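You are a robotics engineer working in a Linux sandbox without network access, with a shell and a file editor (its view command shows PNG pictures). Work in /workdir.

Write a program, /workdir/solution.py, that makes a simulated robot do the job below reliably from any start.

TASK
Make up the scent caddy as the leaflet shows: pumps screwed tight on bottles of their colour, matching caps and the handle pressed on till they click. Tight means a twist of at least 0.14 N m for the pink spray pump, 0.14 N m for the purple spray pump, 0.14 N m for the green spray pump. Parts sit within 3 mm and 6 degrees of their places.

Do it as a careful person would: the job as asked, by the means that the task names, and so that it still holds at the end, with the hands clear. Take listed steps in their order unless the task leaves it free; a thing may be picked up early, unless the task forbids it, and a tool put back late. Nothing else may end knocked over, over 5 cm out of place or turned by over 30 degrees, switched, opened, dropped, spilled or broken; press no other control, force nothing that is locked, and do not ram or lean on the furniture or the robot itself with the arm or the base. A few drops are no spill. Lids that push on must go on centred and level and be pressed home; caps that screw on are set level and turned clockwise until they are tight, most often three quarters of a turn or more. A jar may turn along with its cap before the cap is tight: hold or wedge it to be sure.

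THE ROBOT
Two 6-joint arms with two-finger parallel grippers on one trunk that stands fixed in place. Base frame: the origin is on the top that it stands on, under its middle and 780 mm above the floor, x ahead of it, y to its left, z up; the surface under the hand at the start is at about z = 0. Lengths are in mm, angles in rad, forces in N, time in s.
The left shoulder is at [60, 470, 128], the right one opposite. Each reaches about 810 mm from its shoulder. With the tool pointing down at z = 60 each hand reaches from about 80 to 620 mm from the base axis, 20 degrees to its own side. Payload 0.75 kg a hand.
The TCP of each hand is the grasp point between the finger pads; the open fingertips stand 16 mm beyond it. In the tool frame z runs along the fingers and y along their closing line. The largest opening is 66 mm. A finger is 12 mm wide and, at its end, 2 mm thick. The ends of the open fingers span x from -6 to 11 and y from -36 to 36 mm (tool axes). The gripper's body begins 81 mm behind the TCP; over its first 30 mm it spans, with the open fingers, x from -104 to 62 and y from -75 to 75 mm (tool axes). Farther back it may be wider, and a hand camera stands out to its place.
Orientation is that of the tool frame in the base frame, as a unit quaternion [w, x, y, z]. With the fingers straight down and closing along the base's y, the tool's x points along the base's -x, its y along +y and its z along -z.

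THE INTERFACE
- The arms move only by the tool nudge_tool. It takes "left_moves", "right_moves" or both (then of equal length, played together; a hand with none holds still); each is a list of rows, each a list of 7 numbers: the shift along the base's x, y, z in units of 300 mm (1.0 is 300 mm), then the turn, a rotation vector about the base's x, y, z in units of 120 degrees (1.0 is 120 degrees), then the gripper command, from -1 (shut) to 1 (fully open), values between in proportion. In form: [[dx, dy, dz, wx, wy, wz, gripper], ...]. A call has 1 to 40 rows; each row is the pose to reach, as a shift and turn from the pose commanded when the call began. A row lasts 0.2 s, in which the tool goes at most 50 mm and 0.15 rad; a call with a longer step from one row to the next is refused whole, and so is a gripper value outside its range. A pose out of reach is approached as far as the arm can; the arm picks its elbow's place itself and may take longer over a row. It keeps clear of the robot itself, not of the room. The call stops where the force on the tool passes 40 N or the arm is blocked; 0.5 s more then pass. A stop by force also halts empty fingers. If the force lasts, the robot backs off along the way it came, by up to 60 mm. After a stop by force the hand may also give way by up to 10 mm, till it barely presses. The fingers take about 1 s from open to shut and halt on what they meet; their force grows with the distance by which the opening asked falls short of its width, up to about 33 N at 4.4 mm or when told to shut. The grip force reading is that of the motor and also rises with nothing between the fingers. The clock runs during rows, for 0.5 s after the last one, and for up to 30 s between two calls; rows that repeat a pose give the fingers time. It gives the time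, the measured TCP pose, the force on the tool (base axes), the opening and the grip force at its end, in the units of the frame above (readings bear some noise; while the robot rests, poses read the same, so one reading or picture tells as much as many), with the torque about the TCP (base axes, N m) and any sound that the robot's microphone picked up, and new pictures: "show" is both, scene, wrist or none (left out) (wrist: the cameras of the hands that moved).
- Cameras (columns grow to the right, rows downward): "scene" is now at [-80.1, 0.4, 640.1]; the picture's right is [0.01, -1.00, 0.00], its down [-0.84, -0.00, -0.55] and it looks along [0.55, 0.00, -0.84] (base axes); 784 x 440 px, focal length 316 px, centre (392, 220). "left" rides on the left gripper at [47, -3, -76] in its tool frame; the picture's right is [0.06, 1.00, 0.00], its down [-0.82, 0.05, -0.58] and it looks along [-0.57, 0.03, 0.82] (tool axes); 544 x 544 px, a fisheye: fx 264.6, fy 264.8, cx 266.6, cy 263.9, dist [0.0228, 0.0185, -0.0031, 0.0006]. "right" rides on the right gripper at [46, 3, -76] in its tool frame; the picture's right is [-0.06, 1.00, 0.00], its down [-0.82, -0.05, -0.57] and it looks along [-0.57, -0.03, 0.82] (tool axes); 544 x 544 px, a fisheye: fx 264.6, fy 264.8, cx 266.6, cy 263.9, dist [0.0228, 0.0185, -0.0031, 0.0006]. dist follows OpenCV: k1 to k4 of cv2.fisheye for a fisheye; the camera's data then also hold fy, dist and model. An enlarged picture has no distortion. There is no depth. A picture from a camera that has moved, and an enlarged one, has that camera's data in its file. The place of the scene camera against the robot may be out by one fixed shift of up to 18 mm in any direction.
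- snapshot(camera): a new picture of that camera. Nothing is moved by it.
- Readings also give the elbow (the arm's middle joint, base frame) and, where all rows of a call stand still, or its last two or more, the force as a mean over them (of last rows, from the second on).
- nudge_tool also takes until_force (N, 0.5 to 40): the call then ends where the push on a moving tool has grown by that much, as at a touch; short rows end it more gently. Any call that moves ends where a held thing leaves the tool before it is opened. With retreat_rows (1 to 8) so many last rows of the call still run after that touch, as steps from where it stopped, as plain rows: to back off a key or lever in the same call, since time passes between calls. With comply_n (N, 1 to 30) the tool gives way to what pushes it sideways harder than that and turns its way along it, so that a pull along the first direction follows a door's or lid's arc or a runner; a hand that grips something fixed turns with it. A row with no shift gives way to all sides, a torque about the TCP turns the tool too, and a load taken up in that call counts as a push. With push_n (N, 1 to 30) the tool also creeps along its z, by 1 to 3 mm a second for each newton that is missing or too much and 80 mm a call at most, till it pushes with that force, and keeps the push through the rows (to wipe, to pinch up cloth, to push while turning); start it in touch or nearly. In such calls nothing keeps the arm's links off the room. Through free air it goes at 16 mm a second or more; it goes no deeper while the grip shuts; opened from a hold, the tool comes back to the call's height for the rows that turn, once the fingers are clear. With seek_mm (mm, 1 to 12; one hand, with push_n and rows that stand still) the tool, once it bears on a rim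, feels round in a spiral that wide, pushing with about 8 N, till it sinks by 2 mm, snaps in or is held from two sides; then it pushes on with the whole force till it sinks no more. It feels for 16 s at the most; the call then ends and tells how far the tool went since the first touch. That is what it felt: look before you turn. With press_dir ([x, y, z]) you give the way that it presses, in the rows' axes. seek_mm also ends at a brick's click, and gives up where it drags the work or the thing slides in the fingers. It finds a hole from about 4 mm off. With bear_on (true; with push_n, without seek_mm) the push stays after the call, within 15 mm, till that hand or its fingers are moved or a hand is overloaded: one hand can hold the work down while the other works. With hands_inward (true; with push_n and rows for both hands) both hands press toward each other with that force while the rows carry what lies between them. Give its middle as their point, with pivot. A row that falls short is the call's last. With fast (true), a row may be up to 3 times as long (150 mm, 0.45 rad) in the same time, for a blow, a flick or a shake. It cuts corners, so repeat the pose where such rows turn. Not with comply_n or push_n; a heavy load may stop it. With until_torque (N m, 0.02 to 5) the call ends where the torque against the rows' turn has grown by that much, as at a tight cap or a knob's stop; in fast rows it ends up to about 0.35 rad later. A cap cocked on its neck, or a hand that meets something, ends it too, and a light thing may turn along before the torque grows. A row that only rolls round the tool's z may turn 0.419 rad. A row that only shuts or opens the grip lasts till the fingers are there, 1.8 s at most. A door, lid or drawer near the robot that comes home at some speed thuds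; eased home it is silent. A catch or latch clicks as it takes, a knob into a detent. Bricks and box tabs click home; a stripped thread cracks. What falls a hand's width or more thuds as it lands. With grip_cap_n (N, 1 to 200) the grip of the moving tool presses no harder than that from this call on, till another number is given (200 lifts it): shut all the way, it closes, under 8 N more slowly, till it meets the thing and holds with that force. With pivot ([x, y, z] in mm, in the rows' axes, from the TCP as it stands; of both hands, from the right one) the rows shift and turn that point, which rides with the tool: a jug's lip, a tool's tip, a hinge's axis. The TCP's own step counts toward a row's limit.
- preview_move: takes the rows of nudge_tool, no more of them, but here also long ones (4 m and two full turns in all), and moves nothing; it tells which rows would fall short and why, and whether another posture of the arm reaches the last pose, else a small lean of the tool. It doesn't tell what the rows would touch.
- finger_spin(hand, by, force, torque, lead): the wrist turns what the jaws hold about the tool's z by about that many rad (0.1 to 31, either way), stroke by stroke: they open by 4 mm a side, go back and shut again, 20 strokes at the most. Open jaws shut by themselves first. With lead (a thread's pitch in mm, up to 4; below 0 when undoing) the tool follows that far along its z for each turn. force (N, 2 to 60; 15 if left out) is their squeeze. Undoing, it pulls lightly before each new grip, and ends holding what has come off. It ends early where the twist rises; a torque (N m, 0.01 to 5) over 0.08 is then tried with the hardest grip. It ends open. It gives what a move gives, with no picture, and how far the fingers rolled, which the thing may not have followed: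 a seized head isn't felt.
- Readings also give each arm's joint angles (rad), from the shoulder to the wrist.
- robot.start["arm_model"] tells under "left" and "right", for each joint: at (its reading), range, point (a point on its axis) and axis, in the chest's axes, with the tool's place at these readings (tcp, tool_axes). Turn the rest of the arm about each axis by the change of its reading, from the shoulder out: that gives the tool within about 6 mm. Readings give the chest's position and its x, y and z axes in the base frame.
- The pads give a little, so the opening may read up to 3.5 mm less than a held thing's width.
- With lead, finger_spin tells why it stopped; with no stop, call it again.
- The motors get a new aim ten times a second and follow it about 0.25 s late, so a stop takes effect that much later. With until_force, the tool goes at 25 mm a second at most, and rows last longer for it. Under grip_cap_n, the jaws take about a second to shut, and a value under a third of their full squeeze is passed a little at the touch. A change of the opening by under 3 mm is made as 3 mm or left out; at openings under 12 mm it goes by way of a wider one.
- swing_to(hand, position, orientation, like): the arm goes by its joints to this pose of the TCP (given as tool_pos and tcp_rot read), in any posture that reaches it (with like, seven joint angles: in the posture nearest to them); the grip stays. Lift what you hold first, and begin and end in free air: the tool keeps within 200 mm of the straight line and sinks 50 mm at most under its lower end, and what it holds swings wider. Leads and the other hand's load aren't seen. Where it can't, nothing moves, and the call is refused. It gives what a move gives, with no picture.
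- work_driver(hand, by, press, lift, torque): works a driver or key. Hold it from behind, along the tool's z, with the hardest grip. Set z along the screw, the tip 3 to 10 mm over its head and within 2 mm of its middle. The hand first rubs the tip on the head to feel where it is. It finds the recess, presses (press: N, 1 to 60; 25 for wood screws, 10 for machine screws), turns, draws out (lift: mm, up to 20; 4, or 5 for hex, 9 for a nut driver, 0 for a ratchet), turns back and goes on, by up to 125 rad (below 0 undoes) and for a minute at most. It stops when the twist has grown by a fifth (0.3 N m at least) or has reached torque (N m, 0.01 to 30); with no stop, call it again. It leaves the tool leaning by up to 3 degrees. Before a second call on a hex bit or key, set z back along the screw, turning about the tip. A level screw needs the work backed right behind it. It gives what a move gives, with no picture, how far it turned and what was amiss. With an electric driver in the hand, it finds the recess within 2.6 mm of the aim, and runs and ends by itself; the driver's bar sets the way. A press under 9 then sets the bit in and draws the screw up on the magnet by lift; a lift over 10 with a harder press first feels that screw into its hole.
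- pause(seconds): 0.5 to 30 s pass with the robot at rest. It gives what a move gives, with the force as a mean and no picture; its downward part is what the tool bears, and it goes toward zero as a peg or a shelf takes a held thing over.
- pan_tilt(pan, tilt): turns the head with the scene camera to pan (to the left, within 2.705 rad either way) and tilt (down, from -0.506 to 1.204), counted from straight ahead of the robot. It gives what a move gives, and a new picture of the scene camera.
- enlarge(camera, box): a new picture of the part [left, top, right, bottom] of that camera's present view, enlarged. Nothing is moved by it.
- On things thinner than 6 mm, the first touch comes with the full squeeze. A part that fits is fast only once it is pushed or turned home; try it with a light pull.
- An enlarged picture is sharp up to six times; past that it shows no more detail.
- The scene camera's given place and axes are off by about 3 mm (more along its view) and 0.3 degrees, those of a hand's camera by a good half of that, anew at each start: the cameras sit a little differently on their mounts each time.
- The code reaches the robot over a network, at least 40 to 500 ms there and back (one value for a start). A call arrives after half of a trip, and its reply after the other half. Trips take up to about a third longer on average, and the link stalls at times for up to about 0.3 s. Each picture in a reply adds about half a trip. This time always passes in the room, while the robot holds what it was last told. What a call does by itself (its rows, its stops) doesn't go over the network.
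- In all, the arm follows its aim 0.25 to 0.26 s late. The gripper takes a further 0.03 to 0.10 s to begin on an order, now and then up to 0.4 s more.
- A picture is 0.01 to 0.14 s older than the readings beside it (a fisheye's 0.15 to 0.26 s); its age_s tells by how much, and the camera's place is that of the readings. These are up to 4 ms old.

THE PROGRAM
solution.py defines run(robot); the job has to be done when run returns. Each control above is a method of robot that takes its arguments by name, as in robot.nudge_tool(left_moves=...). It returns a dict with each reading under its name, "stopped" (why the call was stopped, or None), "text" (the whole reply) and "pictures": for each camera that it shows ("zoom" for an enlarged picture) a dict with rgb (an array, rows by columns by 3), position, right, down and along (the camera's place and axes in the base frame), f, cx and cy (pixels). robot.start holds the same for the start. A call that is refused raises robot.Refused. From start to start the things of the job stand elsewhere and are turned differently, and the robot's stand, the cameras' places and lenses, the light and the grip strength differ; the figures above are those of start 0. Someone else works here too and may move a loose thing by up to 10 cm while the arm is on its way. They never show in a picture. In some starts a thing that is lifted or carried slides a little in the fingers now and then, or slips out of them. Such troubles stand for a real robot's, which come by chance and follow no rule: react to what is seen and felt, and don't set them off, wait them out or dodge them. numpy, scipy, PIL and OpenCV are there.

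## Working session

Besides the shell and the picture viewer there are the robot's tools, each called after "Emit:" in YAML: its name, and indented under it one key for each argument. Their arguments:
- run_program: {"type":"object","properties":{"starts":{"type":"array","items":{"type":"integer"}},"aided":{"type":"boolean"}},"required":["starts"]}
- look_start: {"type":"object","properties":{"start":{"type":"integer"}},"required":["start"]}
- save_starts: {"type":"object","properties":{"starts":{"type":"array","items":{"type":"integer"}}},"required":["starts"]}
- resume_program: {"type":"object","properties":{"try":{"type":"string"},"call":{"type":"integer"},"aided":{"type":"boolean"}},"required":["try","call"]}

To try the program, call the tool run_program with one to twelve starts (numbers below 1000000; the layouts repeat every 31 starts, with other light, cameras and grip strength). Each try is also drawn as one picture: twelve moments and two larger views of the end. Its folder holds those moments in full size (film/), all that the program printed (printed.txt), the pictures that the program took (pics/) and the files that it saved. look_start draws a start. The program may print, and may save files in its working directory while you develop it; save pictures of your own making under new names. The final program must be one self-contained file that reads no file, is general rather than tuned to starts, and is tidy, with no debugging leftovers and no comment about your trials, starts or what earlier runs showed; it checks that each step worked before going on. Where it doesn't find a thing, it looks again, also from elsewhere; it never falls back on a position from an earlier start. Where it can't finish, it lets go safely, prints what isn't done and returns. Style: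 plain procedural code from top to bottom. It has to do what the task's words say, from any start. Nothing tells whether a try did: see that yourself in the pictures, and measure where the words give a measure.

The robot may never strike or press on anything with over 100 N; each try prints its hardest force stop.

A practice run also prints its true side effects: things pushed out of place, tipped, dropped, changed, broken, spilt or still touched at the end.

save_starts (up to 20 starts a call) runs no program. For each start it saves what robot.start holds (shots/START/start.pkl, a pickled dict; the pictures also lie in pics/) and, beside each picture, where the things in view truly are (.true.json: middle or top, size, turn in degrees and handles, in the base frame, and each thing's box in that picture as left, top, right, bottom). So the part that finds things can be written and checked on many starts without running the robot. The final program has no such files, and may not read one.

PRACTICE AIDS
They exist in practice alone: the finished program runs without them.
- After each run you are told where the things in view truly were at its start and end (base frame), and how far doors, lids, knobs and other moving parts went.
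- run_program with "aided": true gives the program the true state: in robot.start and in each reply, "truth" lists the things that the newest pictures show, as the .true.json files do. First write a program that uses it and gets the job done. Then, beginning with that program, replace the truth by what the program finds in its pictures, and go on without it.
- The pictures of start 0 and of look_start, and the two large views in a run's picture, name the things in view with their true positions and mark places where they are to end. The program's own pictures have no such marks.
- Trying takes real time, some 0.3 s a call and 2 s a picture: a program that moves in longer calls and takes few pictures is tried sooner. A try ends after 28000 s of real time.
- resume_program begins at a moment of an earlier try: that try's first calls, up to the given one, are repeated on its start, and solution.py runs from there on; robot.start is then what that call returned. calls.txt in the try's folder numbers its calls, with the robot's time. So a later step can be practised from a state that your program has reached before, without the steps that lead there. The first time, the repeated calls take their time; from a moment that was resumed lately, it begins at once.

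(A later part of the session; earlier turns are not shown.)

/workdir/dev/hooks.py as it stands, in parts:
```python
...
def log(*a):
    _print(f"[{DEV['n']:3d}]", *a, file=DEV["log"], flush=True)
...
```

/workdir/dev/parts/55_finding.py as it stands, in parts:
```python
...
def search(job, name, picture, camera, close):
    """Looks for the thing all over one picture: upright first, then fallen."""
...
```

```bash
cd /workdir && cat dev/parts/70_skills.py dev/parts/90_run.py; cat dev/hooks.py dev/z1.py
```

```text
# ---------------------------------------------------------------- taking and placing

def aim(job, arm, base, offset):
    """The tool's pose with what it holds, or else the tool itself, at this offset from the base thing."""
    T = job["poses"][base] @ offset
    return T @ inv(arm["in_hand"]) if arm["holds"] else T


def miss(job, arm, base, offset, rise=0):
    """How far the fingertips, or the points of their load that go in next, are beside and above their aim."""
    tips = [10 * Z]
    if arm["holds"]:
        leading = {"bottle": [23 * Y, -23 * Y], "pump": [-TUBE * Z * (rise > TUBE)], "cap": [0 * Z],
                   "handle": [PEG * Y, -PEG * Y]}
        tips = apply(arm["in_hand"], leading[kind_of(arm["holds"])])
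    off = apply(tool_pose(arm), tips) - apply(aim(job, arm, base, offset), tips)
    return np.linalg.norm(off[:, :2], axis=1).max(), off[:, 2].max()


def lost_hold(arm):
    return bool(arm["holds"]) and arm["width"] < arm["held width"] - 6


def come_down(job, arm, base, offset, stages, loose=None, spot=None, exact=False):
    """Lowers the tool to its aim stage by stage, looking at each and starting it anew if it is off.

    With exact, the last height counts too. Tells whether it got there without meeting anything.
    """
    for rise, allowed in stages:
        allowance = 0
        for attempt in range(4):
            heights = [rise + allowance + 10] * (attempt > 0) + [rise + allowance]
            if not all(move_to(job, arm, raised(aim(job, arm, base, offset), height)) for height in heights):
                return False
            if lost_hold(arm) or not look(job, arm, loose, spot):
                return False
            beside, above = miss(job, arm, base, offset, rise)
            if arm["force"][2] > 10 and above > max(rise, 0) + 3.5:
                return False
            level = not exact or rise > 0 or abs(above - rise) < 3
            if beside < allowed and level:
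                break
            allowance += 0 if level else 0.7 * (rise - above)
    return True


def ease_off(job, arm):
    """Takes the command back to where the tool is, so that it presses no more."""
    glide(job, arm, relaxed(arm, 1), 6)


def take(job, name, plan):
    """Grips the thing and lifts it; tells whether it is in the hand."""
    arm, hold, poses = plan["arm"], plan["hold"], job["poses"]
    set_jaws(job, arm, plan["width"] + SPARE)
    travel(job, arm, raised(poses[name] @ hold, 70))
    if not look(job, arm, {name: LOOSE}):
        search_by_hand(job, arm, name)
        return False
    if not come_down(job, arm, name, hold, [(40, 6), (20, 3), (0, 3)], {name: LOOSE}, exact=True):
        ease_off(job, arm)
        return False
    set_jaws(job, arm, 0, grip_cap_n=15 if kind_of(name) == "cap" else 200)
    stood = poses.pop(name)
    arm.update({"holds": name, "held width": plan["width"], "in_hand": inv(tool_pose(arm)) @ stood})
    if abs(arm["width"] - plan["width"]) < 5 and rise_by(job, arm, 85 if kind_of(name) == "pump" else 40):
        if not lost_hold(arm) and look(job, arm):
            return True
    put_back(job, arm, stood)
    return False


def release(job, arm, expected):
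    """Opens the fingers and backs off upward; tells whether the thing is then seen about where expected."""
    name, lost, poses = arm["holds"], lost_hold(arm), job["poses"]
    poses[name], arm["holds"] = expected, None
    ease_off(job, arm)
    set_jaws(job, arm, arm["held width"] + SPARE)
    rise_by(job, arm, 60)
    seen = look(job, arm, {name: PLACED}, apply(expected, ANCHOR[kind_of(name)]))
    if lost and not (seen and np.linalg.norm(gap(poses[name], expected)[:3]) < 4):
        del poses[name]
    return seen and name in poses


def put_back(job, arm, stood):
    """Lowers what may still be in the fingers to where it stood, and lets go."""
    if not lost_hold(arm):
        move_to(job, arm, stood @ inv(arm["in_hand"]))
    release(job, arm, stood)


def put(job, arm, base, places, stages):
    """Sets what the hand holds into the easiest of these poses and lets go; tells whether it is seen there.

    What won't go in stays in the hand.
    """
    kind, above = kind_of(arm["holds"]), stages[0][0] + 18
    for _ in range(3):
        tools = [twin @ inv(arm["in_hand"]) for T in places for twin in twins(T, kind)]
        _, tool = easiest(arm, tools, arm["held width"] + SPARE, stages[0][0], obstacles(job))
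        if tool is None:
            return False
        goal = tool @ arm["in_hand"]
        offset, spot = inv(job["poses"][base]) @ goal, apply(goal, Z * (60 if kind == "bottle" else 20))
        arrived = (travel(job, arm, raised(tool, above)) and not lost_hold(arm) and look(job, arm, spot=spot)
                   and come_down(job, arm, base, offset, stages, spot=spot) and miss(job, arm, base, offset)[1] < 4)
        if arrived or lost_hold(arm):
            return release(job, arm, goal)
        ease_off(job, arm)
        move_to(job, arm, topped(arm, tool_pose(arm), tool[2, 3] + above))
    return False


def set_aside(job, arm):
    """Puts what the hand holds down on the board, wherever that is easiest."""
    put(job, arm, "board", resting_places(job, arm["holds"], tool_pose(arm)[:3, 3]), STAGES["aside"])


def carry(job, name):
    """Takes the part toward its place, by a stop where it needs a new grasp; tells whether it was seen to land."""
    plan, (base, offset) = plan_carry(job, name), seat(name)
    arm = plan["arm"]
    if not take(job, name, plan):
        return False
    if plan["stop"] is None:
        landed = put(job, arm, base, [job["poses"][base] @ offset], STAGES[kind_of(name)])
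    else:
        landed = put(job, arm, "board", [plan["stop"]], STAGES["aside"])
    if arm["holds"]:
        set_aside(job, arm)
    if arm["holds"]:
        raise RuntimeError(f"the {name} could not be put down")
    return landed


def in_place(job, name):
    """Whether the part was last seen sitting in its place."""
    (base, offset), kind = seat(name), kind_of(name)
    T = inv(job["poses"][base] @ offset) @ job["poses"][name]
    period = {"bottle": 360, "handle": 180}.get(kind, 1)
    turned = abs((heading(T) + period / 2) % period - period / 2)
    lowest, leeway = {"pump": (-11, 9), "cap": (-3.5, 6)}.get(kind, (-3.5, 4))
    return np.linalg.norm(T[:2, 3]) < 3.5 and lowest < T[2, 3] < 3.5 and lean(T) < leeway and turned < 5


def bring(job, name):
    """Gets the part into its place, beginning again from where it is whenever something goes wrong."""
    for _ in range(10):
        survey(job)
        if name not in job["poses"]:
            look_around(job, name)
        if in_place(job, name) or carry(job, name) and in_place(job, name):
            job["fitted"].append(name)
            return
    raise RuntimeError(f"the {name} would not go into its place")


# ---------------------------------------------------------------- screwing and pressing

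def roll(job, arm, angle, sink=0.0, **options):
    """Rolls the tool clockwise, seen from above, while it sinks by so many mm."""
    count = int(abs(angle) / (0.15 if angle > 0 else 0.35)) + 2
    parts = np.minimum(np.arange(1, count + 3) / count, 1)
    if nudge(job, arm, [arm["sent"] @ pose(Z * sink * t, spin(Z * angle * t)) for t in parts], **options)["stopped"]:
        glide(job, arm, relaxed(arm, 0), 2)


def level(job, arm, height):
    """Brings the tool back to this height, where rolling has let it sink or climb."""
    for _ in range(4):
        off = tool_pose(arm)[2, 3] - height
        if abs(off) > 3:
            glide(job, arm, raised(arm["sent"], -np.clip(off, -6, 6)), 2)


def rolled(arm):
    """The wrist's angle, counted clockwise."""
    return arm["q"][5] * np.sign(arm["axes"][5] @ arm["tcp"][:3, 2])


def twist(job, arm):
    """The mean torque with which the wrist turns clockwise."""
    readings = []
    for _ in range(5):
        call(job, "pause", seconds=0.5)
        readings.append(-arm["moment"] @ arm["read"][:3, 2])
    return np.mean(readings)


def stroke(job, arm, friction):
    """Turns the gripped collar as far as the wrist goes, in small steps where it resists; tells whether it is tight.

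    That is when it takes the full twist, or when the fingers keep slipping not far short of it.
    """
    felt = [0]
    while rolled(arm) < 2.6 and len(felt) < 25:
        if felt[-1] < 0.08:
            angle = 2.6 - rolled(arm)
            roll(job, arm, angle, angle * PITCH / (2 * np.pi), until_torque=0.08)
        roll(job, arm, 0.09)
        felt.append(twist(job, arm) - friction)
        if felt[-1] >= TIGHT or min(felt[-6:]) >= 0.75 * TIGHT:
            return True
    return False


def shake_off(job, arm):
    """Opens the fingers round the collar and rolls back on the way, as they may cling to its ribs."""
    set_jaws(job, arm, 31)
    roll(job, arm, max(-0.35, -3 - rolled(arm)))
    set_jaws(job, arm, 42)


def turn_till_tight(job, arm, heights):
    """Turns the collar stroke by stroke, with the tool at these heights; tells whether it got tight."""
    for height in heights:
        roll(job, arm, -2.75 - rolled(arm), np.clip(tool_pose(arm)[2, 3] - height - 1, -4, 4))
        level(job, arm, height)
        roll(job, arm, 0.1)
        friction = twist(job, arm)
        set_jaws(job, arm, 0, grip_cap_n=200)
        gripped = abs(arm["width"] - 25.5) < 4
        tight = gripped and stroke(job, arm, friction)
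        shake_off(job, arm)
        if tight or not gripped:
            break
    return tight


def screw_tight(job, name):
    """Screws the pump down on its bottle, which the pocket keeps from turning."""
    poses, bottle = job["poses"], seat(name)[0]
    for attempt in range(3):
        collar = poses[bottle][:3, 3] + SCREWED * Z
        rises = np.maximum(poses[name][2, 3] - collar[2] + 22 - 2 * np.arange(6), 25)
        arm, tool = easiest_arm(job, name, collar, [pose(rises[0] * Z, hand_axes(0, 0))], 42)
        set_jaws(job, arm, 42)
        travel(job, arm, raised(tool, 50))
        spot, stages, tight = collar + 20 * Z, [(30, 5), (14, 2), (0, 2.5)], False
        offset = inv(poses[bottle]) @ tool
        if look(job, arm, spot=spot) and come_down(job, arm, bottle, offset, stages, spot=spot):
            tight = turn_till_tight(job, arm, collar[2] + rises)
            poses[name] = poses[bottle] @ pose(SCREWED * Z)
            for _ in range(3):
                if look(job, arm, {bottle: PLACED}, spot) and in_place(job, bottle):
                    break
                shake_off(job, arm)
        ease_off(job, arm)
        rise_by(job, arm, 50)
        seen = look(job, arm, {bottle: PLACED, name: PLACED}, spot) and in_place(job, bottle) and in_place(job, name)
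        if seen and tight and poses[name][2, 3] - poses[bottle][2, 3] < SCREWED + 1.5 + attempt:
            return
    raise RuntimeError(f"the {name} did not get tight")


def push_down(job, arm):
    """Pushes straight down with the fingertips, harder step by step, till a click is heard."""
    clicks, start, tip = job["clicks"], inverse(arm, arm["sent"]), 16 * arm["read"][:3, 2]
    per_newton = forward(arm, arm["q"])[1].T @ np.r_[-Z, np.cross(tip, -Z)] / 1000 / STIFFNESS
    lowest = tool_pose(arm)[2, 3] - 12
    for force in range(4, 48, 3):
        stopped = glide(job, arm, forward(arm, start + force * per_newton)[0], 3)["stopped"]
        if job["clicks"] > clicks or stopped or np.linalg.norm(arm["force"]) > 35 or tool_pose(arm)[2, 3] < lowest:
            break
    ease_off(job, arm)


def press_home(job, name, clicks):
    """Presses the cap or the handle on with shut fingers till there are more clicks than so many."""
    poses, (height, tilts) = job["poses"], (GRIP + 7, (30, 20, 40)) if name == "handle" else (CAP, (0, 10, 20))
    holds = [pose(rotation=hand_axes(0, tilt)) @ pose([-8 if tilt else -2, 0, -16]) for tilt in tilts]
    for _ in range(3):
        if job["clicks"] > clicks:
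            break
        spot = apply(poses[name], height * Z)
        arm, tool = easiest_arm(job, name, spot, holds, 0)
        set_jaws(job, arm, 0, grip_cap_n=200)
        travel(job, arm, raised(tool, 40))
        offset, stages = inv(poses[name]) @ tool, [(24, 5), (12, 2), (1, 3)]
        if look(job, arm, spot=spot) and come_down(job, arm, name, offset, stages, spot=spot):
            push_down(job, arm)
        rise_by(job, arm, 45)
        look(job, arm, {name: PLACED}, spot)
    if job["clicks"] == clicks or not in_place(job, name):
        raise RuntimeError(f"the {name} did not click home")


# ---------------------------------------------------------------- the job

def let_go(job):
    """Puts down whatever is held and takes the hands clear."""
    for arm in job["arms"].values():
        ease_off(job, arm)
        if arm["holds"]:
            set_aside(job, arm)
        if arm["holds"]:
            release(job, arm, tool_pose(arm) @ arm["in_hand"])
        park(job, arm)


def still_there(job, names):
    """Those of the fitted parts that the head's camera shows where they were left."""
    view = close_up(job, apply(job["poses"]["board"], 100 * Z), 420)
    slack = {"head": [2, 2, 1, 0.05, 0.05, 0.1], **{name: [1, 1, 1, 1, 1, 2] for name in names}}
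    result = fit([(view, ["head"])], *world(job), slack, (8, 6, 3, 3))
    return [name for name in names if result["share"][name] > 0.45 or result["points"][name] < 20]


def run(robot):
    job = {"robot": robot, "arms": {side: new_arm(robot.start, side) for side in ("left", "right")},
           "poses": {}, "fitted": [], "clicks": 0}
    done = []
    try:
        survey(job)
        for arm in job["arms"].values():
            look(job, arm, reaches=(40, 30, 20, 12, 6, 3, 3))
        for name in PARTS:
            clicks = job["clicks"]
            bring(job, name)
            if kind_of(name) == "pump":
                screw_tight(job, name)
            elif kind_of(name) != "bottle":
                press_home(job, name, clicks)
            done.append(name)
    except (RuntimeError, robot.Refused) as trouble:
        print("Stopped:", trouble)
    let_go(job)
    done = still_there(job, done) if done else []
    undone = [name for name in PARTS if name not in done]
    print("Not done: " + ", ".join(undone) if undone else "The caddy is made up.")


# ================================================================ development hooks
import os, pickle, time, json
np.set_printoptions(suppress=True, linewidth=220, precision=1)
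DEV = {"n": 0, "log": open("log.txt", "w"), "truth": {}, "lags": open("lags.pkl", "wb"), "calls": open("calls.pkl", "wb"), "job": None, "save": True, "t": 0.0}
_print = print
def log(*a):
    _print(f"[{DEV['n']:3d}]", *a, file=DEV["log"], flush=True)
def sg(g): return np.r_[g[:3], np.degrees(g[3:])]
_call = call
def call(job, control, **arguments):
    DEV["job"] = job
    reply = _call(job, control, **arguments)
    DEV["n"] += 1
    DEV["t"] = reply.get("time", DEV["t"])
    for t in reply.get("truth", []) or []:
        DEV["truth"][t["name"]] = t
    pickle.dump((control, arguments, {k: v for k, v in reply.items() if k not in ("pictures", "truth")}), DEV["calls"]); DEV["calls"].flush()
    extra = {k: v for k, v in reply.items() if k not in ("text", "pictures", "truth", "time", "chest position", "chest axes", "head pan, tilt") and not k.startswith(("left", "right")) and v is not None and not k.startswith("stop")}
    if control not in ("snapshot", "enlarge", "pause") or reply.get("heard"):
        side = "left" if "left_moves" in arguments or arguments.get("hand") == "left" else "right"
        arm = job["arms"][side]
        opts = {k: v for k, v in arguments.items() if not k.endswith("_moves")}
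        rows = arguments.get(side + "_moves")
        cmd = np.array(rows[-1][:6]) * [300, 300, 300, 120, 120, 120] if rows else ""
        log(f"t={DEV['t']:.0f}", control, side, cmd, opts or "", "->", tool_pose(arm)[:3, 3], "F", arm["force"], "w", arm["width"], extra or "")
        if "out of reach" in reply["text"] or reply.get("stopped"):
            log("      text:", " | ".join(l for l in reply["text"].split("\n") if not l.startswith(("left", "right", "chest", "head pan", "time:", "truth"))) [:600])
    return reply
_nudge = nudge
def nudge(job, arm, commands, **options):
    reply = _nudge(job, arm, commands, **options)
    pickle.dump(("lag", arm["name"], inverse(arm, arm["sent"]), arm["q"], [inverse(arm, T) for T in commands[-6:]], arm["holds"]), DEV["lags"]); DEV["lags"].flush()
    return reply
_fit = fit
def draw(pic, cam, bodies, poses, k=1, reach=4):
    im = cv2.resize(np.ascontiguousarray(np.asarray(pic['rgb'])[..., ::-1]), None, fx=k, fy=k, interpolation=cv2.INTER_CUBIC)
    m = outline(pic, chain(cam, poses), bodies, poses, 4)
    if not len(m['kind']): return im
    off, cl = find_edges(pic, m, reach)
    for p, o, c in zip(m['pixels'], off, cl):
        col = (0, 0, 255) if c < .3 else (255, 255, 0) if abs(o) < 1 else (0, 255, 255)
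        q = (p + .5) * k - .5
        cv2.circle(im, (int(q[0] * 16), int(q[1] * 16)), 12, col, -1, cv2.LINE_AA, 4)
    return im
def fit(views, bodies, poses, slack, reaches):
    result = _fit(views, bodies, poses, slack, reaches)
    DEV["last"] = (views, bodies, poses, slack, reaches, result)
    DEV.setdefault("fits", []).append(DEV["last"]); del DEV["fits"][:-2]
    return result
def report(tag=""):
    views, bodies, poses, slack, reaches, result = DEV["last"]
    log("  fit", tag, " ".join(f"{n}:{sg(gap(result['poses'][n], poses[n]))}" for n in slack),
        " ".join(f"{n}={result['share'][n]:.2f}/{result['points'][n]}" for n in bodies if n in slack and n not in ("left", "right") or n == "board" or "slip" in [l for l in bodies[n][1] if isinstance(l, str)]))
    if DEV["save"]:
        ims = [draw(p, c, bodies, result["poses"]) for p, c in views]
        h = max(i.shape[0] for i in ims)
        cv2.imwrite(f"fit_{DEV['n']:03d}.jpg", np.hstack([np.pad(i, ((0, h - i.shape[0]), (0, 0), (0, 0))) for i in ims]), [1, 88])
        pickle.dump(([({k: v for k, v in p.items() if k not in ("even", "hsv", "maps", "rgb")} | {"png": cv2.imencode(".png", np.asarray(p["rgb"]))[1]}, c) for p, c in views],
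                     {n: (round(DEV["job"]["arms"][n]["width"]) if n in ("left", "right") else n, b[1]) for n, b in bodies.items()}, poses, slack, reaches), open(f"fit_{DEV['n']:03d}.pkl", "wb"))
_look = look
NAMES = {"bottle": "scent bottle", "pump": "spray pump", "cap": "dust cap"}
def tr(name):
    c, n = (name.split() + [0])[:2]
    t = DEV["truth"].get(f"{c} {NAMES[n]}" if n else "grey carrying handle")
    if t: log("   TRUTH", name, t["centre"], "yaw", t["yaw"], "tilt", t["tilt"])
def look(job, arm, loose=None, *a, **k):
    DEV["fits"] = []
    r = _look(job, arm, loose, *a, **k)
    names = list(loose or {}) + ([arm["holds"]] if arm["holds"] else [])
    for i, DEV["last"] in enumerate(DEV["fits"]):
        DEV["save"] = i == 0 and (len(DEV["fits"]) > 1 or DEV.get("all")); report(str(i))
    if not r: log("   UNSEEN", names)
    for n in names: tr(n)
    return r
def wrap(fname):
    f = globals()[fname]
    def g(job, *a, **k):
        tag = [x if isinstance(x, str) else x["name"] for x in a if isinstance(x, str) or isinstance(x, dict) and "name" in x]
        log(f"> {fname}", *tag); t = time.process_time()
        if fname in ("survey", "screw_tight", "press_home", "put"):
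            state = {**{k: v for k, v in job.items() if k not in ("robot", "scene", "arms")},
                     "arms": {s: {k: v for k, v in arm.items() if k != "picture"} for s, arm in job["arms"].items()}}
            with open("states.pkl", "ab") as file: pickle.dump((DEV["n"], fname, tag, state), file)
        r = f(job, *a, **k)
        log(f"< {fname}", *tag, r if isinstance(r, (bool, np.bool_, float)) else "", f"t={DEV['t']:.0f} cpu={time.process_time() - t:.0f}")
        return r
    globals()[fname] = g
for _n in "take put set_aside put_back turn_till_tight screw_tight press_home survey search look_around find_board".split(): wrap(_n)
_miss, _in_place, _twist, _plan, _confirm, _still = miss, in_place, twist, plan_carry, confirm, still_there
def miss(job, arm, base, offset, rise=0):
    r = _miss(job, arm, base, offset, rise); log(f"   miss rise {rise} beside {r[0]:.1f} above {r[1]:.1f} Fz {arm['force'][2]:.1f}"); return r
def in_place(job, name):
    r = _in_place(job, name); base, offset = seat(name); T = inv(job["poses"][base] @ offset) @ job["poses"][name]
    log("   place", name, T[:3, 3], f"lean {lean(T):.1f} heading {heading(T):.1f}", r); return r
def twist(job, arm):
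    r = _twist(job, arm); log(f"   twist {r:.3f} q6 {rolled(arm):.2f} z {tool_pose(arm)[2, 3]:.1f}"); return r
def plan_carry(job, name):
    p = _plan(job, name); T = job["poses"][name] @ p["hold"]
    log("PLAN", name, p["arm"]["name"], "at", job["poses"][name][:3, 3], f"lean {lean(job['poses'][name]):.0f} tool tilt {180 - lean(T):.0f}", "stop", p["stop"] is not None and p["stop"][:3, 3]); return p
def confirm(job, name, options, view=None):
    r = _confirm(job, name, options, view)
    if options: log("   confirm", name, len(options), r, (job["poses"][name][:3, 3], round(lean(job["poses"][name])), round(heading(job["poses"][name]))) if r else ""); tr(name)
    return r
def still_there(job, names):
    r = _still(job, names); res = DEV["last"][-1]; DEV["save"] = True; report("final")
    log("FINAL", {n: (round(float(res["share"][n]), 2), int(res["points"][n])) for n in names}); return r
_run = globals().get("run")
def run(robot):
    globals()["print"] = lambda *a: log("PRINT", *a)
    try: _run(robot)
    except Exception:
        import traceback; log("CRASH", traceback.format_exc())
    _print("\n" * 3000)

# ---- injected drops: each part slips out once, somewhere on its way; no screwing or pressing
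RNG = np.random.default_rng(int(abs(time.time() * 1000)) % 100000)
DROP = {"done": set(), "when": {}}
_call2 = call
def call(job, control, **arguments):
    side = "left" if "left_moves" in arguments else "right"
    arm, rows = job["arms"][side], arguments.get(side + "_moves")
    name = arm["holds"]
    if rows and name and name not in DROP["done"] and np.linalg.norm(rows[-1][:3]) > 0.05:
        DROP["when"][name] = DROP["when"].get(name, 2 if RNG.random() < 0.6 else 1) - 1
        if DROP["when"][name] == 0:
            DROP["done"].add(name)
            k = int(RNG.integers(3, len(rows)))
            _call2(job, control, **{side + "_moves": rows[:k]})
            g = min((arm["width"] + 10) / 33 - 1, 1)
            _call2(job, control, **{side + "_moves": [[0] * 6 + [g]] * 4})
            _call2(job, control, **{side + "_moves": [[0, 0, 0.1, 0, 0, 0, g]] * 3})
            reply = dict(_call2(job, control, **{side + "_moves": [[0] * 6 + [-1]] * 8}))
            reply["stopped"] = "left"; log("PRINT DROPPED", name, "at", tool_pose(arm)[:3, 3] - 30 * Z)
            return reply
    return _call2(job, control, **arguments)
def screw_tight(job, name): pass
def press_home(job, name, clicks): pass
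_bring = bring
def bring(job, name):
    if seat(name)[0] != "board" and seat(name)[0] not in job["fitted"]: return
    try: _bring(job, name)
    except RuntimeError as e:
        log("PRINT FAILED", e); let_go(job); close_up(job, apply(job["poses"]["board"], 40 * Z), 1100); tr(name)
```

```bash
cd /workdir && ls runs/027_start4 | head -30; dev/lg runs/027_start4 140 212 200
```

```text
calls.pkl
calls.txt
film
film.png
fit_045.jpg
fit_045.pkl
fit_075.jpg
fit_075.pkl
fit_103.jpg
fit_103.pkl
fit_171.jpg
fit_171.pkl
fit_175.jpg
fit_175.pkl
fit_179.jpg
fit_179.pkl
fit_184.jpg
fit_184.pkl
fit_189.jpg
fit_189.pkl
fit_194.jpg
fit_194.pkl
fit_199.jpg
fit_199.pkl
fit_204.jpg
fit_204.pkl
fit_210.jpg
fit_210.pkl
fit_215.jpg
fit_215.pklsed: can't read /workdir/runs/runs/027_start4/log.txt: No such file or directory
```

```bash
cd /workdir && dev/lg 027_start4 140 200 190
```

```text
[ 84] t=140 left [ 0. 0. 0. 0. -0. 0.] -> [225.6 396.9 329.1] F [-0.3 1.6 -4. ] w 55.0 
[ 85] t=144 left [ 83.5 -173.3 -184.8 0.6 -2. -89.5] -> [309.2 223.6 147.7] F [ 1.1 -0.7 1.9] w 55.0 
[ 86] fit 0 left:[0.9 0.8 0.4 0.2 0.2 0.2] pink bottle:[ 0.1 -0. 0. -0. 0. 1. ] board=0.86/376 pink bottle=0.84/94
[ 86] TRUTH pink bottle [305, 225, 57] yaw -90.0 tilt 0
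[ 87] t=146 left [ 0.1 0.9 -33.8 0.7 -0.4 1.3] -> [309.9 225.2 115.1] F [1.2 0.2 2.4] w 55.0 
[ 88] fit 0 left:[-0.6 -1.1 0.2 -0.1 -0.1 -0.2] pink bottle:[ 0.1 -0. -0. -0. 0. -0.2] board=0.88/336 pink bottle=0.84/119
[ 88] TRUTH pink bottle [305, 225, 57] yaw -90.0 tilt 0
[ 88] miss rise 40 beside 1.3 above 39.7 Fz 2.4
[ 89] t=148 left [ 3.8 2.9 -19.9 0.1 0.1 0.9] -> [310.1 223.4 95.2] F [ 0.2 -1.2 2.8] w 55.0 
[ 90] fit 0 left:[-0.2 -0.1 -0.1 -0. -0. 0. ] pink bottle:[-0.1 -0. -0. -0.1 0. 0.2] board=0.83/317 pink bottle=0.84/141
[ 90] TRUTH pink bottle [305, 225, 57] yaw -90.0 tilt 0
[ 90] miss rise 20 beside 1.7 above 19.8 Fz 2.8
[ 91] t=150 left [ -0.3 1.3 -19.6 -0.1 0.1 -0.4] -> [309.9 224.4 75.3] F [-0.3 -0.6 1.7] w 55.0 
[ 92] fit 0 left:[ 0.2 0.4 0.1 0. -0. -0. ] pink bottle:[-0. -0.4 0. -0. 0.1 -0.3] board=0.81/294 pink bottle=0.88/171
[ 92] TRUTH pink bottle [305, 225, 57] yaw -90.0 tilt 0
[ 92] miss rise 0 beside 0.4 above 0.5 Fz 1.7
[ 93] t=152 left [0. 0. 0. 0. 0. 0.] {'grip_cap_n': 200} -> [310.7 225.4 74.6] F [ 2.7 -2.2 6.1] w 33.2 
```

```bash
cd /workdir && cat dev/lg; cat > dev/lc <<'EOF'
#!/usr/bin/env python3
# usage: lc RUN from_call to_call [width] : log by call numbers
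import sys,re
run,a,b=sys.argv[1],int(sys.argv[2]),int(sys.argv[3]); w=int(sys.argv[4]) if len(sys.argv)>4 else 170
last=None
for l in open(f"/workdir/runs/{run}/log.txt"):
    m=re.match(r"\[\s*(\d+)\]",l)
    if m and a<=int(m.group(1))<=b:
        l=re.sub(r" +"," ",l.rstrip())
        if "TRUTH" in l:
            k=l.split("TRUTH")[1]
            if k==last: continue
            last=k
        print(l[:w])
EOF
chmod +x dev/lc; dev/lc 027_start4 148 186 170
```

```text
#!/bin/bash
# usage: lg RUN from to [width]
sed -n "/$2/,/$3/p" /workdir/runs/$1/log.txt | sed "s/'name': '[a-z ]*', //; s/right=0.00\/0//; s/left=0.00\/0//; s/head:\[[^]]*\]//; s/nudge_tool //; s/  */ /g; s/'centre': //; s/'foot_top_z': //; s/\.0,/,/g; s/\.0\]/]/g" | cut -c1-${4:-260}
[150] confirm handle 3 False
[150] TRUTH handle [570.0, 338.0, 59.0] yaw 71.0 tilt 133
[150] < search handle False t=236 cpu=48
[150] < survey t=236 cpu=49
[150] place pink bottle [-60.2 186. 11.9] lean 89.3 heading -149.9 False
[150] PLAN pink bottle left at [279.9 230.2 24.9] lean 89 tool tilt 44 stop False
[150] > take pink bottle
[151] t=286 nudge_tool left [ 0. 0. 0. -0. 0. -0.] -> [230.2 402. 323. ] F [ 0.2 -1.9 -1.5] w 65.7
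[152] t=293 nudge_tool left [ -9.2 -199.7 -232.4 56.9 11.7 -139.8] -> [225.8 198. 98.4] F [-0.3 -0.5 2.6] w 65.7
[153] t=294 nudge_tool left [-1.9 -1.9 -2.7 0.8 0.1 -1.6] -> [224.2 195.1 94.7] F [ 0.9 -1.5 2.1] w 65.7
[154] fit 0 left:[ 0. -0.3 -0.9 0. -0. -0.1] pink bottle:[ 0.4 -0. -0.1 0.1 -0.1 -0.1] board=0.94/153 pink bottle=0.93/237
[154] TRUTH pink bottle [234.0, 204.0, 26.0] yaw 120.0 tilt 90
[155] t=296 nudge_tool left [ -1.7 1.4 -27.7 0.4 -0.6 0.3] -> [222.1 195.8 66.6] F [ 0.6 -0.4 3.2] w 65.7
[156] fit 0 left:[-0.2 0.4 -0.5 0. -0. -0. ] pink bottle:[-0. 0.2 -0. 0.1 -0.1 0. ] board=0.93/164 pink bottle=0.95/281
[156] miss rise 40 beside 1.5 above 39.5 Fz 3.2
[157] t=297 nudge_tool left [ -0.1 -0.3 -20.2 -0. -0.2 0.2] -> [221.7 196.2 45.3] F [ 0.9 -1. 2.9] w 65.7
[158] fit 0 left:[ 0.1 0.2 0. -0. 0. 0. ] pink bottle:[-0.1 0.2 0.2 0.2 -0.1 0.1] board=0.91/150 pink bottle=0.92/325
[158] miss rise 20 beside 1.9 above 18.3 Fz 2.9
[159] t=299 nudge_tool left [ 1.5 1. -19.2 0.3 -0.2 0.5] -> [222.8 197.5 26.7] F [ 0.2 -1.2 3.1] w 65.7
[160] fit 0 left:[-0.2 -0. -0.4 0. -0.1 0. ] pink bottle:[-0.2 -0.1 0.3 0.2 -0. -0.1] board=0.88/135 pink bottle=0.92/378
[160] miss rise 0 beside 1.1 above -0.4 Fz 3.1
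[161] t=301 nudge_tool left [0. 0. 0. 0. 0. 0.] {'grip_cap_n': 200} -> [222.5 198.7 26.2] F [0.2 0.3 4.4] w 44.9
[162] t=302 nudge_tool left [0. 0. 0. 0. 0. 0.] {'grip_cap_n': 200} -> [222.5 198.7 26.2] F [-1.1 0.3 3.9] w 44.9
[163] t=305 nudge_tool left [-0.2 -4.7 48.7 -1.9 0. -0.2] -> [223. 197.3 67. ] F [ 0.1 -0.2 -5.4] w 44.9
[164] fit 0 left:[ 0.3 0.2 0.2 -0. 0. -0. ] slip:[ 0.7 -1.3 0.4 0.3 0.5 0.1] board=0.93/160 pink bottle=0.91/324
[164] TRUTH pink bottle [235.0, 204.0, 67.0] yaw 120.0 tilt 90
[164] < take pink bottle True t=305 cpu=1
[164] > put left board
[165] t=311 nudge_tool left [ 107.6 -135.9 75.6 -96.5 -26.6 100.1] -> [322.9 59.1 143.3] F [-2.4 6.7 -0.2] w 44.9
[166] t=313 nudge_tool left [ 15.2 -13.5 3.8 -13. -1.3 11. ] -> [351.9 58.4 152.6] F [-2.8 16.5 6. ] w 44.9
[168] fit 0 left:[-0.1 1.2 0.4 -0.2 -0.1 -0.6] slip:[-0.1 -0. -0.1 0.3 -0.2 0.2] head:[-0.5 0.2 0.2 -0. -0. 0.1] board=0.80/920 pink bottle=0.98/325
[168] TRUTH pink bottle [348.0, 58.0, 135.0] yaw -89.0 tilt 2
[169] t=315 nudge_tool left [-13.1 -12.5 -24.2 -0.9 0.5 -0.6] -> [348.7 50.8 134.4] F [-0.1 11.1 11. ] w 44.9
[171] fit 0 left:[ 0. 0.2 0.1 -0.1 -0.1 0. ] slip:[-0.1 0. 0.2 0.2 0.2 0.2] head:[-1.9 0.1 0.9 0. -0. -0. ] board=0.48/943 pink bottle=0.97/328
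[171] fit 1 left:[-0. 18.1 0.6 -0.2 0. -0.1] slip:[-0.1 0. 0.2 0.2 0.2 0.2] head:[-2.6 12.7 -0.6 0.3 -0.1 0.2] board=0.81/863 pink bottle=0.97/328
[171] TRUTH pink bottle [345.0, 48.0, 116.0] yaw -88.0 tilt 0
[171] miss rise 52 beside 25.5 above 55.2 Fz 11.0
[172] t=318 nudge_tool left [ -9.3 -22.9 9.5 0.2 0.1 -1.2] -> [339.5 46.4 134.5] F [-0.5 17.6 1.9] w 44.9
[173] t=319 nudge_tool left [-0.1 1.4 -6.4 0.3 -0.3 -0.1] -> [340.8 46.4 133. ] F [2.1 8.1 7.5] w 44.9
[175] fit 0 left:[ 2.5 -0.3 0.4 0.1 0.2 -0. ] slip:[-0.6 1.4 0.5 0. -0. -0.1] head:[ 0.4 -0.6 0.7 0. -0. -0. ] board=0.34/927 pink bottle=1.00/327
[175] fit 1 left:[ 2.9 21.3 -0.3 0. 0.2 -0.2] slip:[-0.6 1.4 0.5 -0. -0. -0.1] head:[ 0.6 -0.8 1.7 0.1 0. -0.2] board=0.45/906 pink bottle=1.00/327
[175] TRUTH pink bottle [338.0, 27.0, 114.0] yaw -89.0 tilt 1
[175] miss rise 52 beside 24.3 above 53.8 Fz 7.5
[176] t=322 nudge_tool left [ -5.2 -21.5 9.9 -0.1 0.3 -0.3] -> [340.5 49. 138.5] F [-1.8 21.3 3.9] w 44.9
[177] t=324 nudge_tool left [-1.6 -4. -8.2 -0.6 -0.4 -0.3] -> [336.5 39.5 133.8] F [1.3 9.2 3.9] w 44.9
[179] fit 0 left:[ 4.8 -1. 1.2 0.2 0.2 -0. ] slip:[-0.7 1.6 0.8 0.1 0. 0.1] head:[ 3. 1.2 2.3 0. -0.1 0. ] board=0.26/921 pink bottle=0.98/327
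[179] fit 1 left:[4. 7.6 3.5 1.1 0.6 1.6] slip:[-0.7 1.6 0.8 0.1 0.1 0. ] head:[ 6.2 0.7 0.6 0.2 -0. -0.2] board=0.28/905 pink bottle=0.98/327
[179] UNSEEN ['pink bottle']
[179] TRUTH pink bottle [332.0, 0.0, 115.0] yaw -89.0 tilt 0
[180] t=327 nudge_tool left [21.3 14.5 0.5 1. -0.2 2.8] -> [337. 40.3 131.2] F [-0.5 3. 2.1] w 44.9
[181] t=329 nudge_tool left [-1.1 2.1 36.6 -1.7 -0.4 -0. ] -> [335.4 41.2 151.6] F [ 1. 0.7 -4.3] w 44.9
[182] t=330 nudge_tool left [ 7.6 5.9 -12.2 1.8 0. 0.7] -> [338. 42.8 152.1] F [ 0.2 -2.1 0.5] w 44.9
[184] fit 0 left:[ 4.5 -1.9 1.1 -0.1 0.1 -0.3] slip:[-0.7 1.6 0.7 -0.1 -0.3 -0.1] head:[ 3.1 -0.3 2.2 0. -0.1 -0. ] board=0.21/967 pink bottle=0.99/325
[184] fit 1 left:[ 5.3 -1.9 1. -0.1 0.2 -0.4] slip:[-0.7 1.6 0.7 -0.1 -0.3 -0.1] head:[ 6.3 -1. 0.8 0.2 -0. -0.2] board=0.23/958 pink bottle=0.99/325
[184] UNSEEN ['pink bottle']
[184] TRUTH pink bottle [333.0, 3.0, 134.0] yaw -89.0 tilt 0
[185] t=334 nudge_tool left [-1. -0. -0.6 -0.1 0.3 0.1] -> [337.8 43. 151.1] F [ 1.4 -3.8 0.4] w 44.9
[186] t=335 nudge_tool left [-0.2 0. 0.2 -0. 0. -0. ] -> [337.8 43. 151.1] F [ 0.2 -4.1 0.6] w 44.9
```

View /workdir/runs/027_start4/fit_171.jpg

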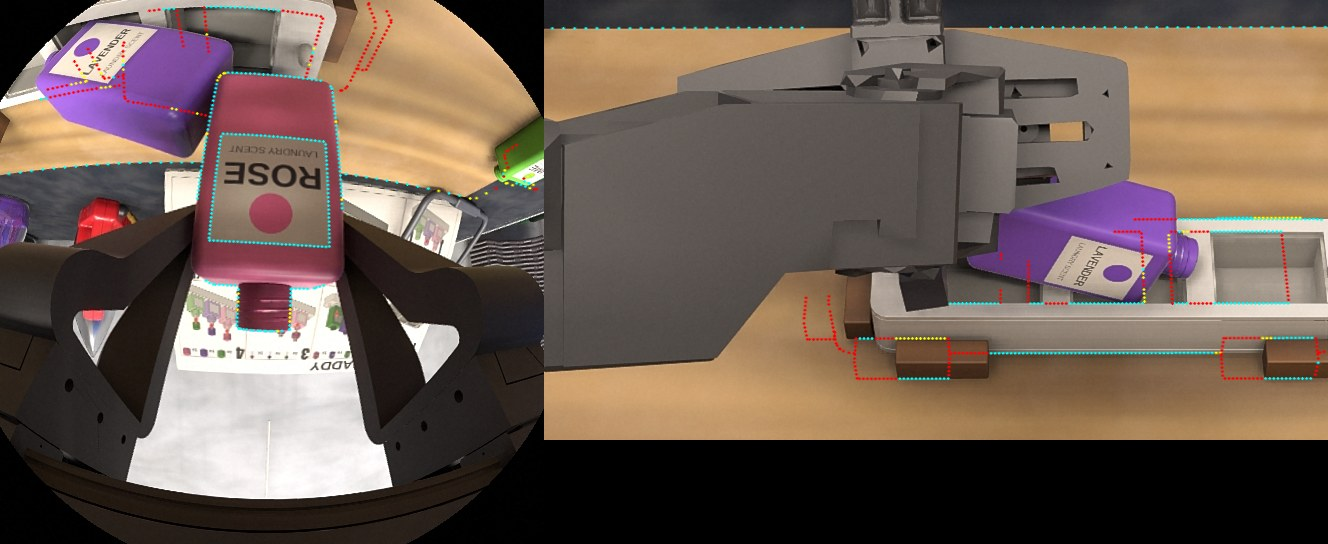

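```bash
cd /workdir && grep -n "PRINT\|TRUTH handle" runs/027_start4/log.txt | awk '{k=$0; sub(/^[^]]*\]/,"",k); if (k!=last) print; last=k}' | cut -c1-140 | head -30
```

```text
45:[ 20]    TRUTH handle [420.0, 225.0, 84.0] yaw -90.0 tilt 0
82:[ 40] PRINT DROPPED green bottle at [306.9 304.1 194.6]
101:[ 49] PRINT FAILED the green bottle can't be taken as it lies
137:[ 70] PRINT DROPPED purple bottle at [340.   61.7 141.4]
156:[ 79] PRINT FAILED the purple bottle can't be taken as it lies
187:[ 98] PRINT DROPPED pink bottle at [311.1 224.8 118.4]
262:[145]    TRUTH handle [570.0, 338.0, 59.0] yaw 71.0 tilt 133
360:[206] PRINT FAILED the pink bottle could not be put down
412:[241]    TRUTH handle [557.0, 304.0, 13.0] yaw 43.0 tilt 92
445:[250] PRINT FAILED the handle can't be taken as it lies
449:[254]    TRUTH handle [557.0, 304.0, 13.0] yaw 43.0 tilt 92
454:[257] PRINT Not done: handle
```

```bash
cd /workdir && dev/lc 027_start4 95 146 150 | grep -v "miss rise"
```

```text
[ 95] t=155 nudge_tool left [ 2.1 -3.5 53.5 -1.5 -1.2 -0.3] -> [309.9 225.7 117.5] F [-0.8 -0.5 -5. ] w 33.2
[ 96] t=157 nudge_tool left [0 0 0 0 0 0] -> [310.1 225.4 118.4] F [-0.2 -0.9 -2.8] w 43.0
[ 97] t=158 nudge_tool left [ 0. 0. 30. 0. 0. 0.] -> [311.4 224.6 148.4] F [-0.6 -0.8 -3.2] w 43.0
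[ 98] t=161 nudge_tool left [0 0 0 0 0 0] -> [311.1 224.8 148.4] F [-0.5 -1.2 -4.6] w 0.0
[ 98] PRINT DROPPED pink bottle at [311.1 224.8 118.4]
[ 98] > put_back left
[ 99] t=163 nudge_tool left [-0. 0. 0.2 -0. 0. -0. ] -> [311.4 224.5 148.9] F [-0.3 -0.1 -3.5] w 0.0
[100] t=165 nudge_tool left [ 0. 0. 0. 0. 0. -0.] -> [311.5 224.2 149. ] F [-1.3 -0.4 -3.7] w 55.0
[101] t=168 nudge_tool left [-1.5 0.4 67.2 -0.9 -0.8 -0.7] -> [312.8 223.5 215. ] F [ 0.3 0.3 -3.2] w 55.0
[103] fit 0 left:[-0.3 -0.2 -0.2 -0.1 -0. -0. ] pink bottle:[ 0.6 0.2 1.3 -0.7 1.1 0.8] head:[-0. 0.1 -0.1 -0. -0. 0. ] board=0.90/553 pink bottle=0.0
[103] fit 1 left:[-0.4 -0.2 -0.2 -0.1 -0. -0. ] pink bottle:[ 5.7 -1.2 7.3 18.7 -0.8 -10.6] head:[-0.4 0.6 -0. -0. -0. -0. ] board=0.90/553 pink bottl
[103] UNSEEN ['pink bottle']
[103] TRUTH pink bottle [376.0, 216.0, 26.0] yaw -101.0 tilt 90
[103] < put_back left t=168 cpu=1
[103] < take pink bottle False t=168 cpu=2
[103] > survey
[104] t=174 nudge_tool left [-84.7 177.1 99.1 -0.1 5.8 89.6] -> [229.1 400.2 324.8] F [ 3.1 -1. 2.3] w 55.0
[105] > search pink bottle
[108] confirm pink bottle 3 False
[109] confirm pink bottle 12 True (array([335.1, 227.5, 25.6]), 90, -11)
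[109] < search pink bottle True t=174 cpu=8
[109] < survey t=174 cpu=8
[109] place pink bottle [ -5. 183.3 12.6] lean 90.4 heading -11.2 False
[109] PLAN pink bottle left at [335.1 227.5 25.6] lean 90 tool tilt 45 stop [279.7 232.2 25.8]
[109] > take pink bottle
[110] t=187 nudge_tool left [ 0. 0. 0. -0. 0. 0.] -> [228.5 400.2 324.5] F [-0.8 -2. 1.2] w 65.9
[111] t=191 nudge_tool left [ 168.8 -179.3 -228.6 -3.4 -42.8 -7.6] -> [395.2 216.6 97.5] F [-0.1 -1.2 3.3] w 65.9
[112] fit 0 left:[-1.8 -1.7 -0.2 0.5 -0.7 0.7] pink bottle:[-0.8 -2. 0.3 0. -0.4 0.2] board=0.74/73 pink bottle=1.00/218
[113] t=193 nudge_tool left [ -0. 1.8 -29.4 -0.4 0. -0.1] -> [394.6 213.5 69.1] F [ 0.3 -1.8 2.9] w 65.9
[114] fit 0 left:[ 0.3 0.3 0.1 -0.3 0.2 0. ] pink bottle:[ 0.1 -0.2 -0. 0.1 0. 0.1] board=0.99/73 pink bottle=0.96/266
[115] t=195 nudge_tool left [ -3.9 -2. -21.7 0.9 0.2 -0.7] -> [393.5 214.4 45.9] F [1.8 0. 3. ] w 65.9
[116] fit 0 left:[ 0.6 0.5 -0.2 -0.2 0.5 0.2] pink bottle:[-0.4 0. -0.4 -0.1 -0.1 0.2] board=0.90/30 pink bottle=0.79/355
[117] t=197 nudge_tool left [ 0. 1.6 -18.8 0.7 -1. 0.5] -> [394.4 215.1 27.9] F [ 2.1 -0.8 3. ] w 65.9
[118] fit 0 left:[ 0.2 0.7 0.2 0.2 0.1 -0.4] pink bottle:[ 0.5 1.2 0.2 0. -0.1 -0.4] board=1.00/9 pink bottle=0.72/296
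[119] t=199 nudge_tool left [ 0. 0. 0. 0. -0. 0.] {'grip_cap_n': 200} -> [392.9 213.7 28. ] F [ 0. -1.5 4.2] w 44.7
[120] t=200 nudge_tool left [ 0. 0. 0. 0. -0. 0.] {'grip_cap_n': 200} -> [392.9 213.7 28. ] F [ 0. -2.2 4.4] w 44.7
[121] t=202 nudge_tool left [ 3.5 -4.3 49.9 -1. -1.1 -0.1] -> [392.6 215.6 65.8] F [ 0.6 -0.3 -5. ] w 44.7
[122] fit 0 left:[-0.3 0.1 -0.6 -0.3 -1. -0.3] slip:[-0.2 -1. -0.3 -0. 0. 0.1] board=0.87/46 pink bottle=0.75/267
[122] TRUTH pink bottle [375.0, 217.0, 63.0] yaw -101.0 tilt 90
[122] < take pink bottle True t=202 cpu=1
[122] > put left board
[123] t=209 nudge_tool left [-124.8 0.4 135.8 18.9 23.9 -100.1] -> [266.9 220.1 203.1] F [-5.7 2.5 -3.1] w 44.7
[124] t=213 nudge_tool left [ -34.7 -18.4 -136. -28.8 4.6 -36. ] -> [233.4 201.4 71.5] F [ 0.5 -0.3 2.9] w 44.7
[126] fit 0 left:[-0.8 1.1 1.5 0. 0.3 0.1] slip:[-0.1 -0.1 -0.2 0. 0.3 0.3] head:[-0.1 0.1 0. 0. 0. -0. ] board=0.89/301 pink bottle=0.85/465
[126] TRUTH pink bottle [239.0, 205.0, 71.0] yaw 120.0 tilt 91
[127] t=215 nudge_tool left [ -4.7 1.1 -23.1 0.7 0.8 -0.1] -> [227.4 204. 49.5] F [1.4 0.1 1.8] w 44.7
[129] fit 0 left:[ 0.2 0.1 -0.2 0. -0.1 0. ] slip:[-0.3 -0.3 -0.6 -0. -0.1 -0.1] head:[-0.1 0.1 0.1 -0. 0. -0. ] board=0.91/247 pink bottle=0.85/461
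[129] TRUTH pink bottle [234.0, 208.0, 48.0] yaw 120.0 tilt 91
[130] t=217 nudge_tool left [ 1.2 -2.6 -14.2 -0.2 -0.5 -0.3] -> [228.4 202.2 35.9] F [ 1.7 -0.3 2.1] w 44.7
[132] fit 0 left:[-0. -0.2 -0.1 0. 0. -0. ] slip:[-0.1 -0.1 -0.1 -0.1 -0. 0.1] head:[-0.1 0.1 0.1 -0. 0. 0. ] board=0.91/245 pink bottle=0.85/465
[132] TRUTH pink bottle [235.0, 205.0, 35.0] yaw 120.0 tilt 91
[133] t=219 nudge_tool left [ -0.1 0.8 -11.7 0.6 -0.2 -0.3] -> [227.3 200.7 27.2] F [ 0.1 1.8 10.6] w 44.7
[135] fit 0 left:[ 0.1 0.1 -0. -0.1 0.1 0.1] slip:[ 0.1 0. -0.1 0.1 0.2 -0. ] head:[-0.2 0.1 0.3 -0. 0. 0. ] board=0.95/242 pink bottle=0.84/455
[135] TRUTH pink bottle [234.0, 204.0, 27.0] yaw 120.0 tilt 91
[136] t=222 nudge_tool left [ 3.9 -0.6 2.5 -0.5 -0. 0.6] -> [227.2 200.8 27. ] F [-1.3 1.1 7.1] w 44.7
[137] t=224 nudge_tool left [ 0. 0. 0. -0. 0. -0.] -> [229.7 198.2 27.7] F [-1.1 -0.7 4.7] w 65.5
[138] t=225 nudge_tool left [ 0. 0. 0. -0. 0. -0.] -> [229.7 198.3 27.7] F [-0.9 -1.7 4.7] w 65.5
[139] t=228 nudge_tool left [ 3.6 -2.9 70.9 -1.5 -1.5 -0.2] -> [231.9 199.4 87.5] F [-0.4 -0.5 -3.5] w 65.7
[141] fit 0 left:[ 0.2 -0.2 0.2 -0. 0.1 -0.1] pink bottle:[ 0.2 -2. -0.9 -0.7 0.4 -0.3] head:[-0.4 -0.1 0.4 -0. 0. 0. ] board=0.92/245 pink bottle=0.8
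[141] TRUTH pink bottle [234.0, 204.0, 26.0] yaw 120.0 tilt 90
[141] < put left board True t=228 cpu=2
[141] place pink bottle [-60.2 186. 11.9] lean 89.3 heading -149.9 False
[141] > survey
[142] t=235 nudge_tool left [ -5.3 198.2 221.4 53.4 22.6 134.5] -> [234.6 393.2 315.5] F [-0.4 -0.2 -3.8] w 65.7
[143] t=236 nudge_tool left [-3.8 7.2 5.8 0.7 -0.8 5.4] -> [230.2 402. 322.9] F [-0.1 -0.8 -2. ] w 65.7
[145] confirm handle 1 False
[145] TRUTH handle [570.0, 338.0, 59.0] yaw 71.0 tilt 133
[145] > search handle
```

```bash
cd /workdir
cat > dev/slips <<'EOF'
#!/usr/bin/env python3
import sys,re,glob
for run in sys.argv[1:]:
  for d in sorted(glob.glob(f"/workdir/runs/{run}_*")):
    out=[]
    for l in open(d+"/log.txt"):
        m=re.search(r"slip:\[([^\]]*)\]",l)
        if m and "fit 0" in l:
            v=[float(x) for x in m.group(1).split()]
            if max(map(abs,v[:3]))>2.5 or max(map(abs,v[3:]))>3:
                n=re.findall(r"(\w+ \w+|handle)=([\d.]+)",l)
                out.append(f"{l[:6].strip()} {v} {n[-1] if n else ''}")
    print(d.split('/')[-1],len(out)); [print("   ",o) for o in out[:5]]
EOF
chmod +x dev/slips; dev/slips 021 022 026
```

```text
021_start3 3
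    [ 38] [-1.0, 3.0, -0.6, 0.0, -0.6, -0.2] ('green bottle', '0.96')
    [ 76] [-0.6, 3.3, -0.5, 0.9, 0.4, -0.3] ('purple bottle', '0.92')
    [288] [-0.3, -2.6, 0.4, -0.3, -0.3, 0.2] ('purple pump', '0.68')
022_start1 0
022_start13 2
    [183] [-0.0, 0.0, -3.4, 0.0, 2.9, 0.0] ('pink pump', '0.46')
    [187] [0.2, 0.1, 3.1, 0.1, -1.4, -0.2] ('pink pump', '0.70')
022_start14 0
022_start7 0
026_start110 0
026_start146 1
    [360] [-2.0, 0.2, 0.6, 0.1, 5.0, -0.1] ('purple pump', '0.78')
026_start182 2
    [712] [0.6, -0.4, -2.8, 0.1, 1.0, -0.0] ('pink cap', '0.86')
    [715] [-1.3, -0.5, 2.5, 0.0, 3.9, 0.1] ('pink cap', '0.93')
026_start36 2
    [ 38] [0.8, 3.0, -0.1, 0.1, -0.8, -0.6] ('green bottle', '0.90')
    [842] [0.2, 2.7, 0.2, 0.5, -0.1, -0.4] ('169 handle', '0.92')
026_start77 0
```

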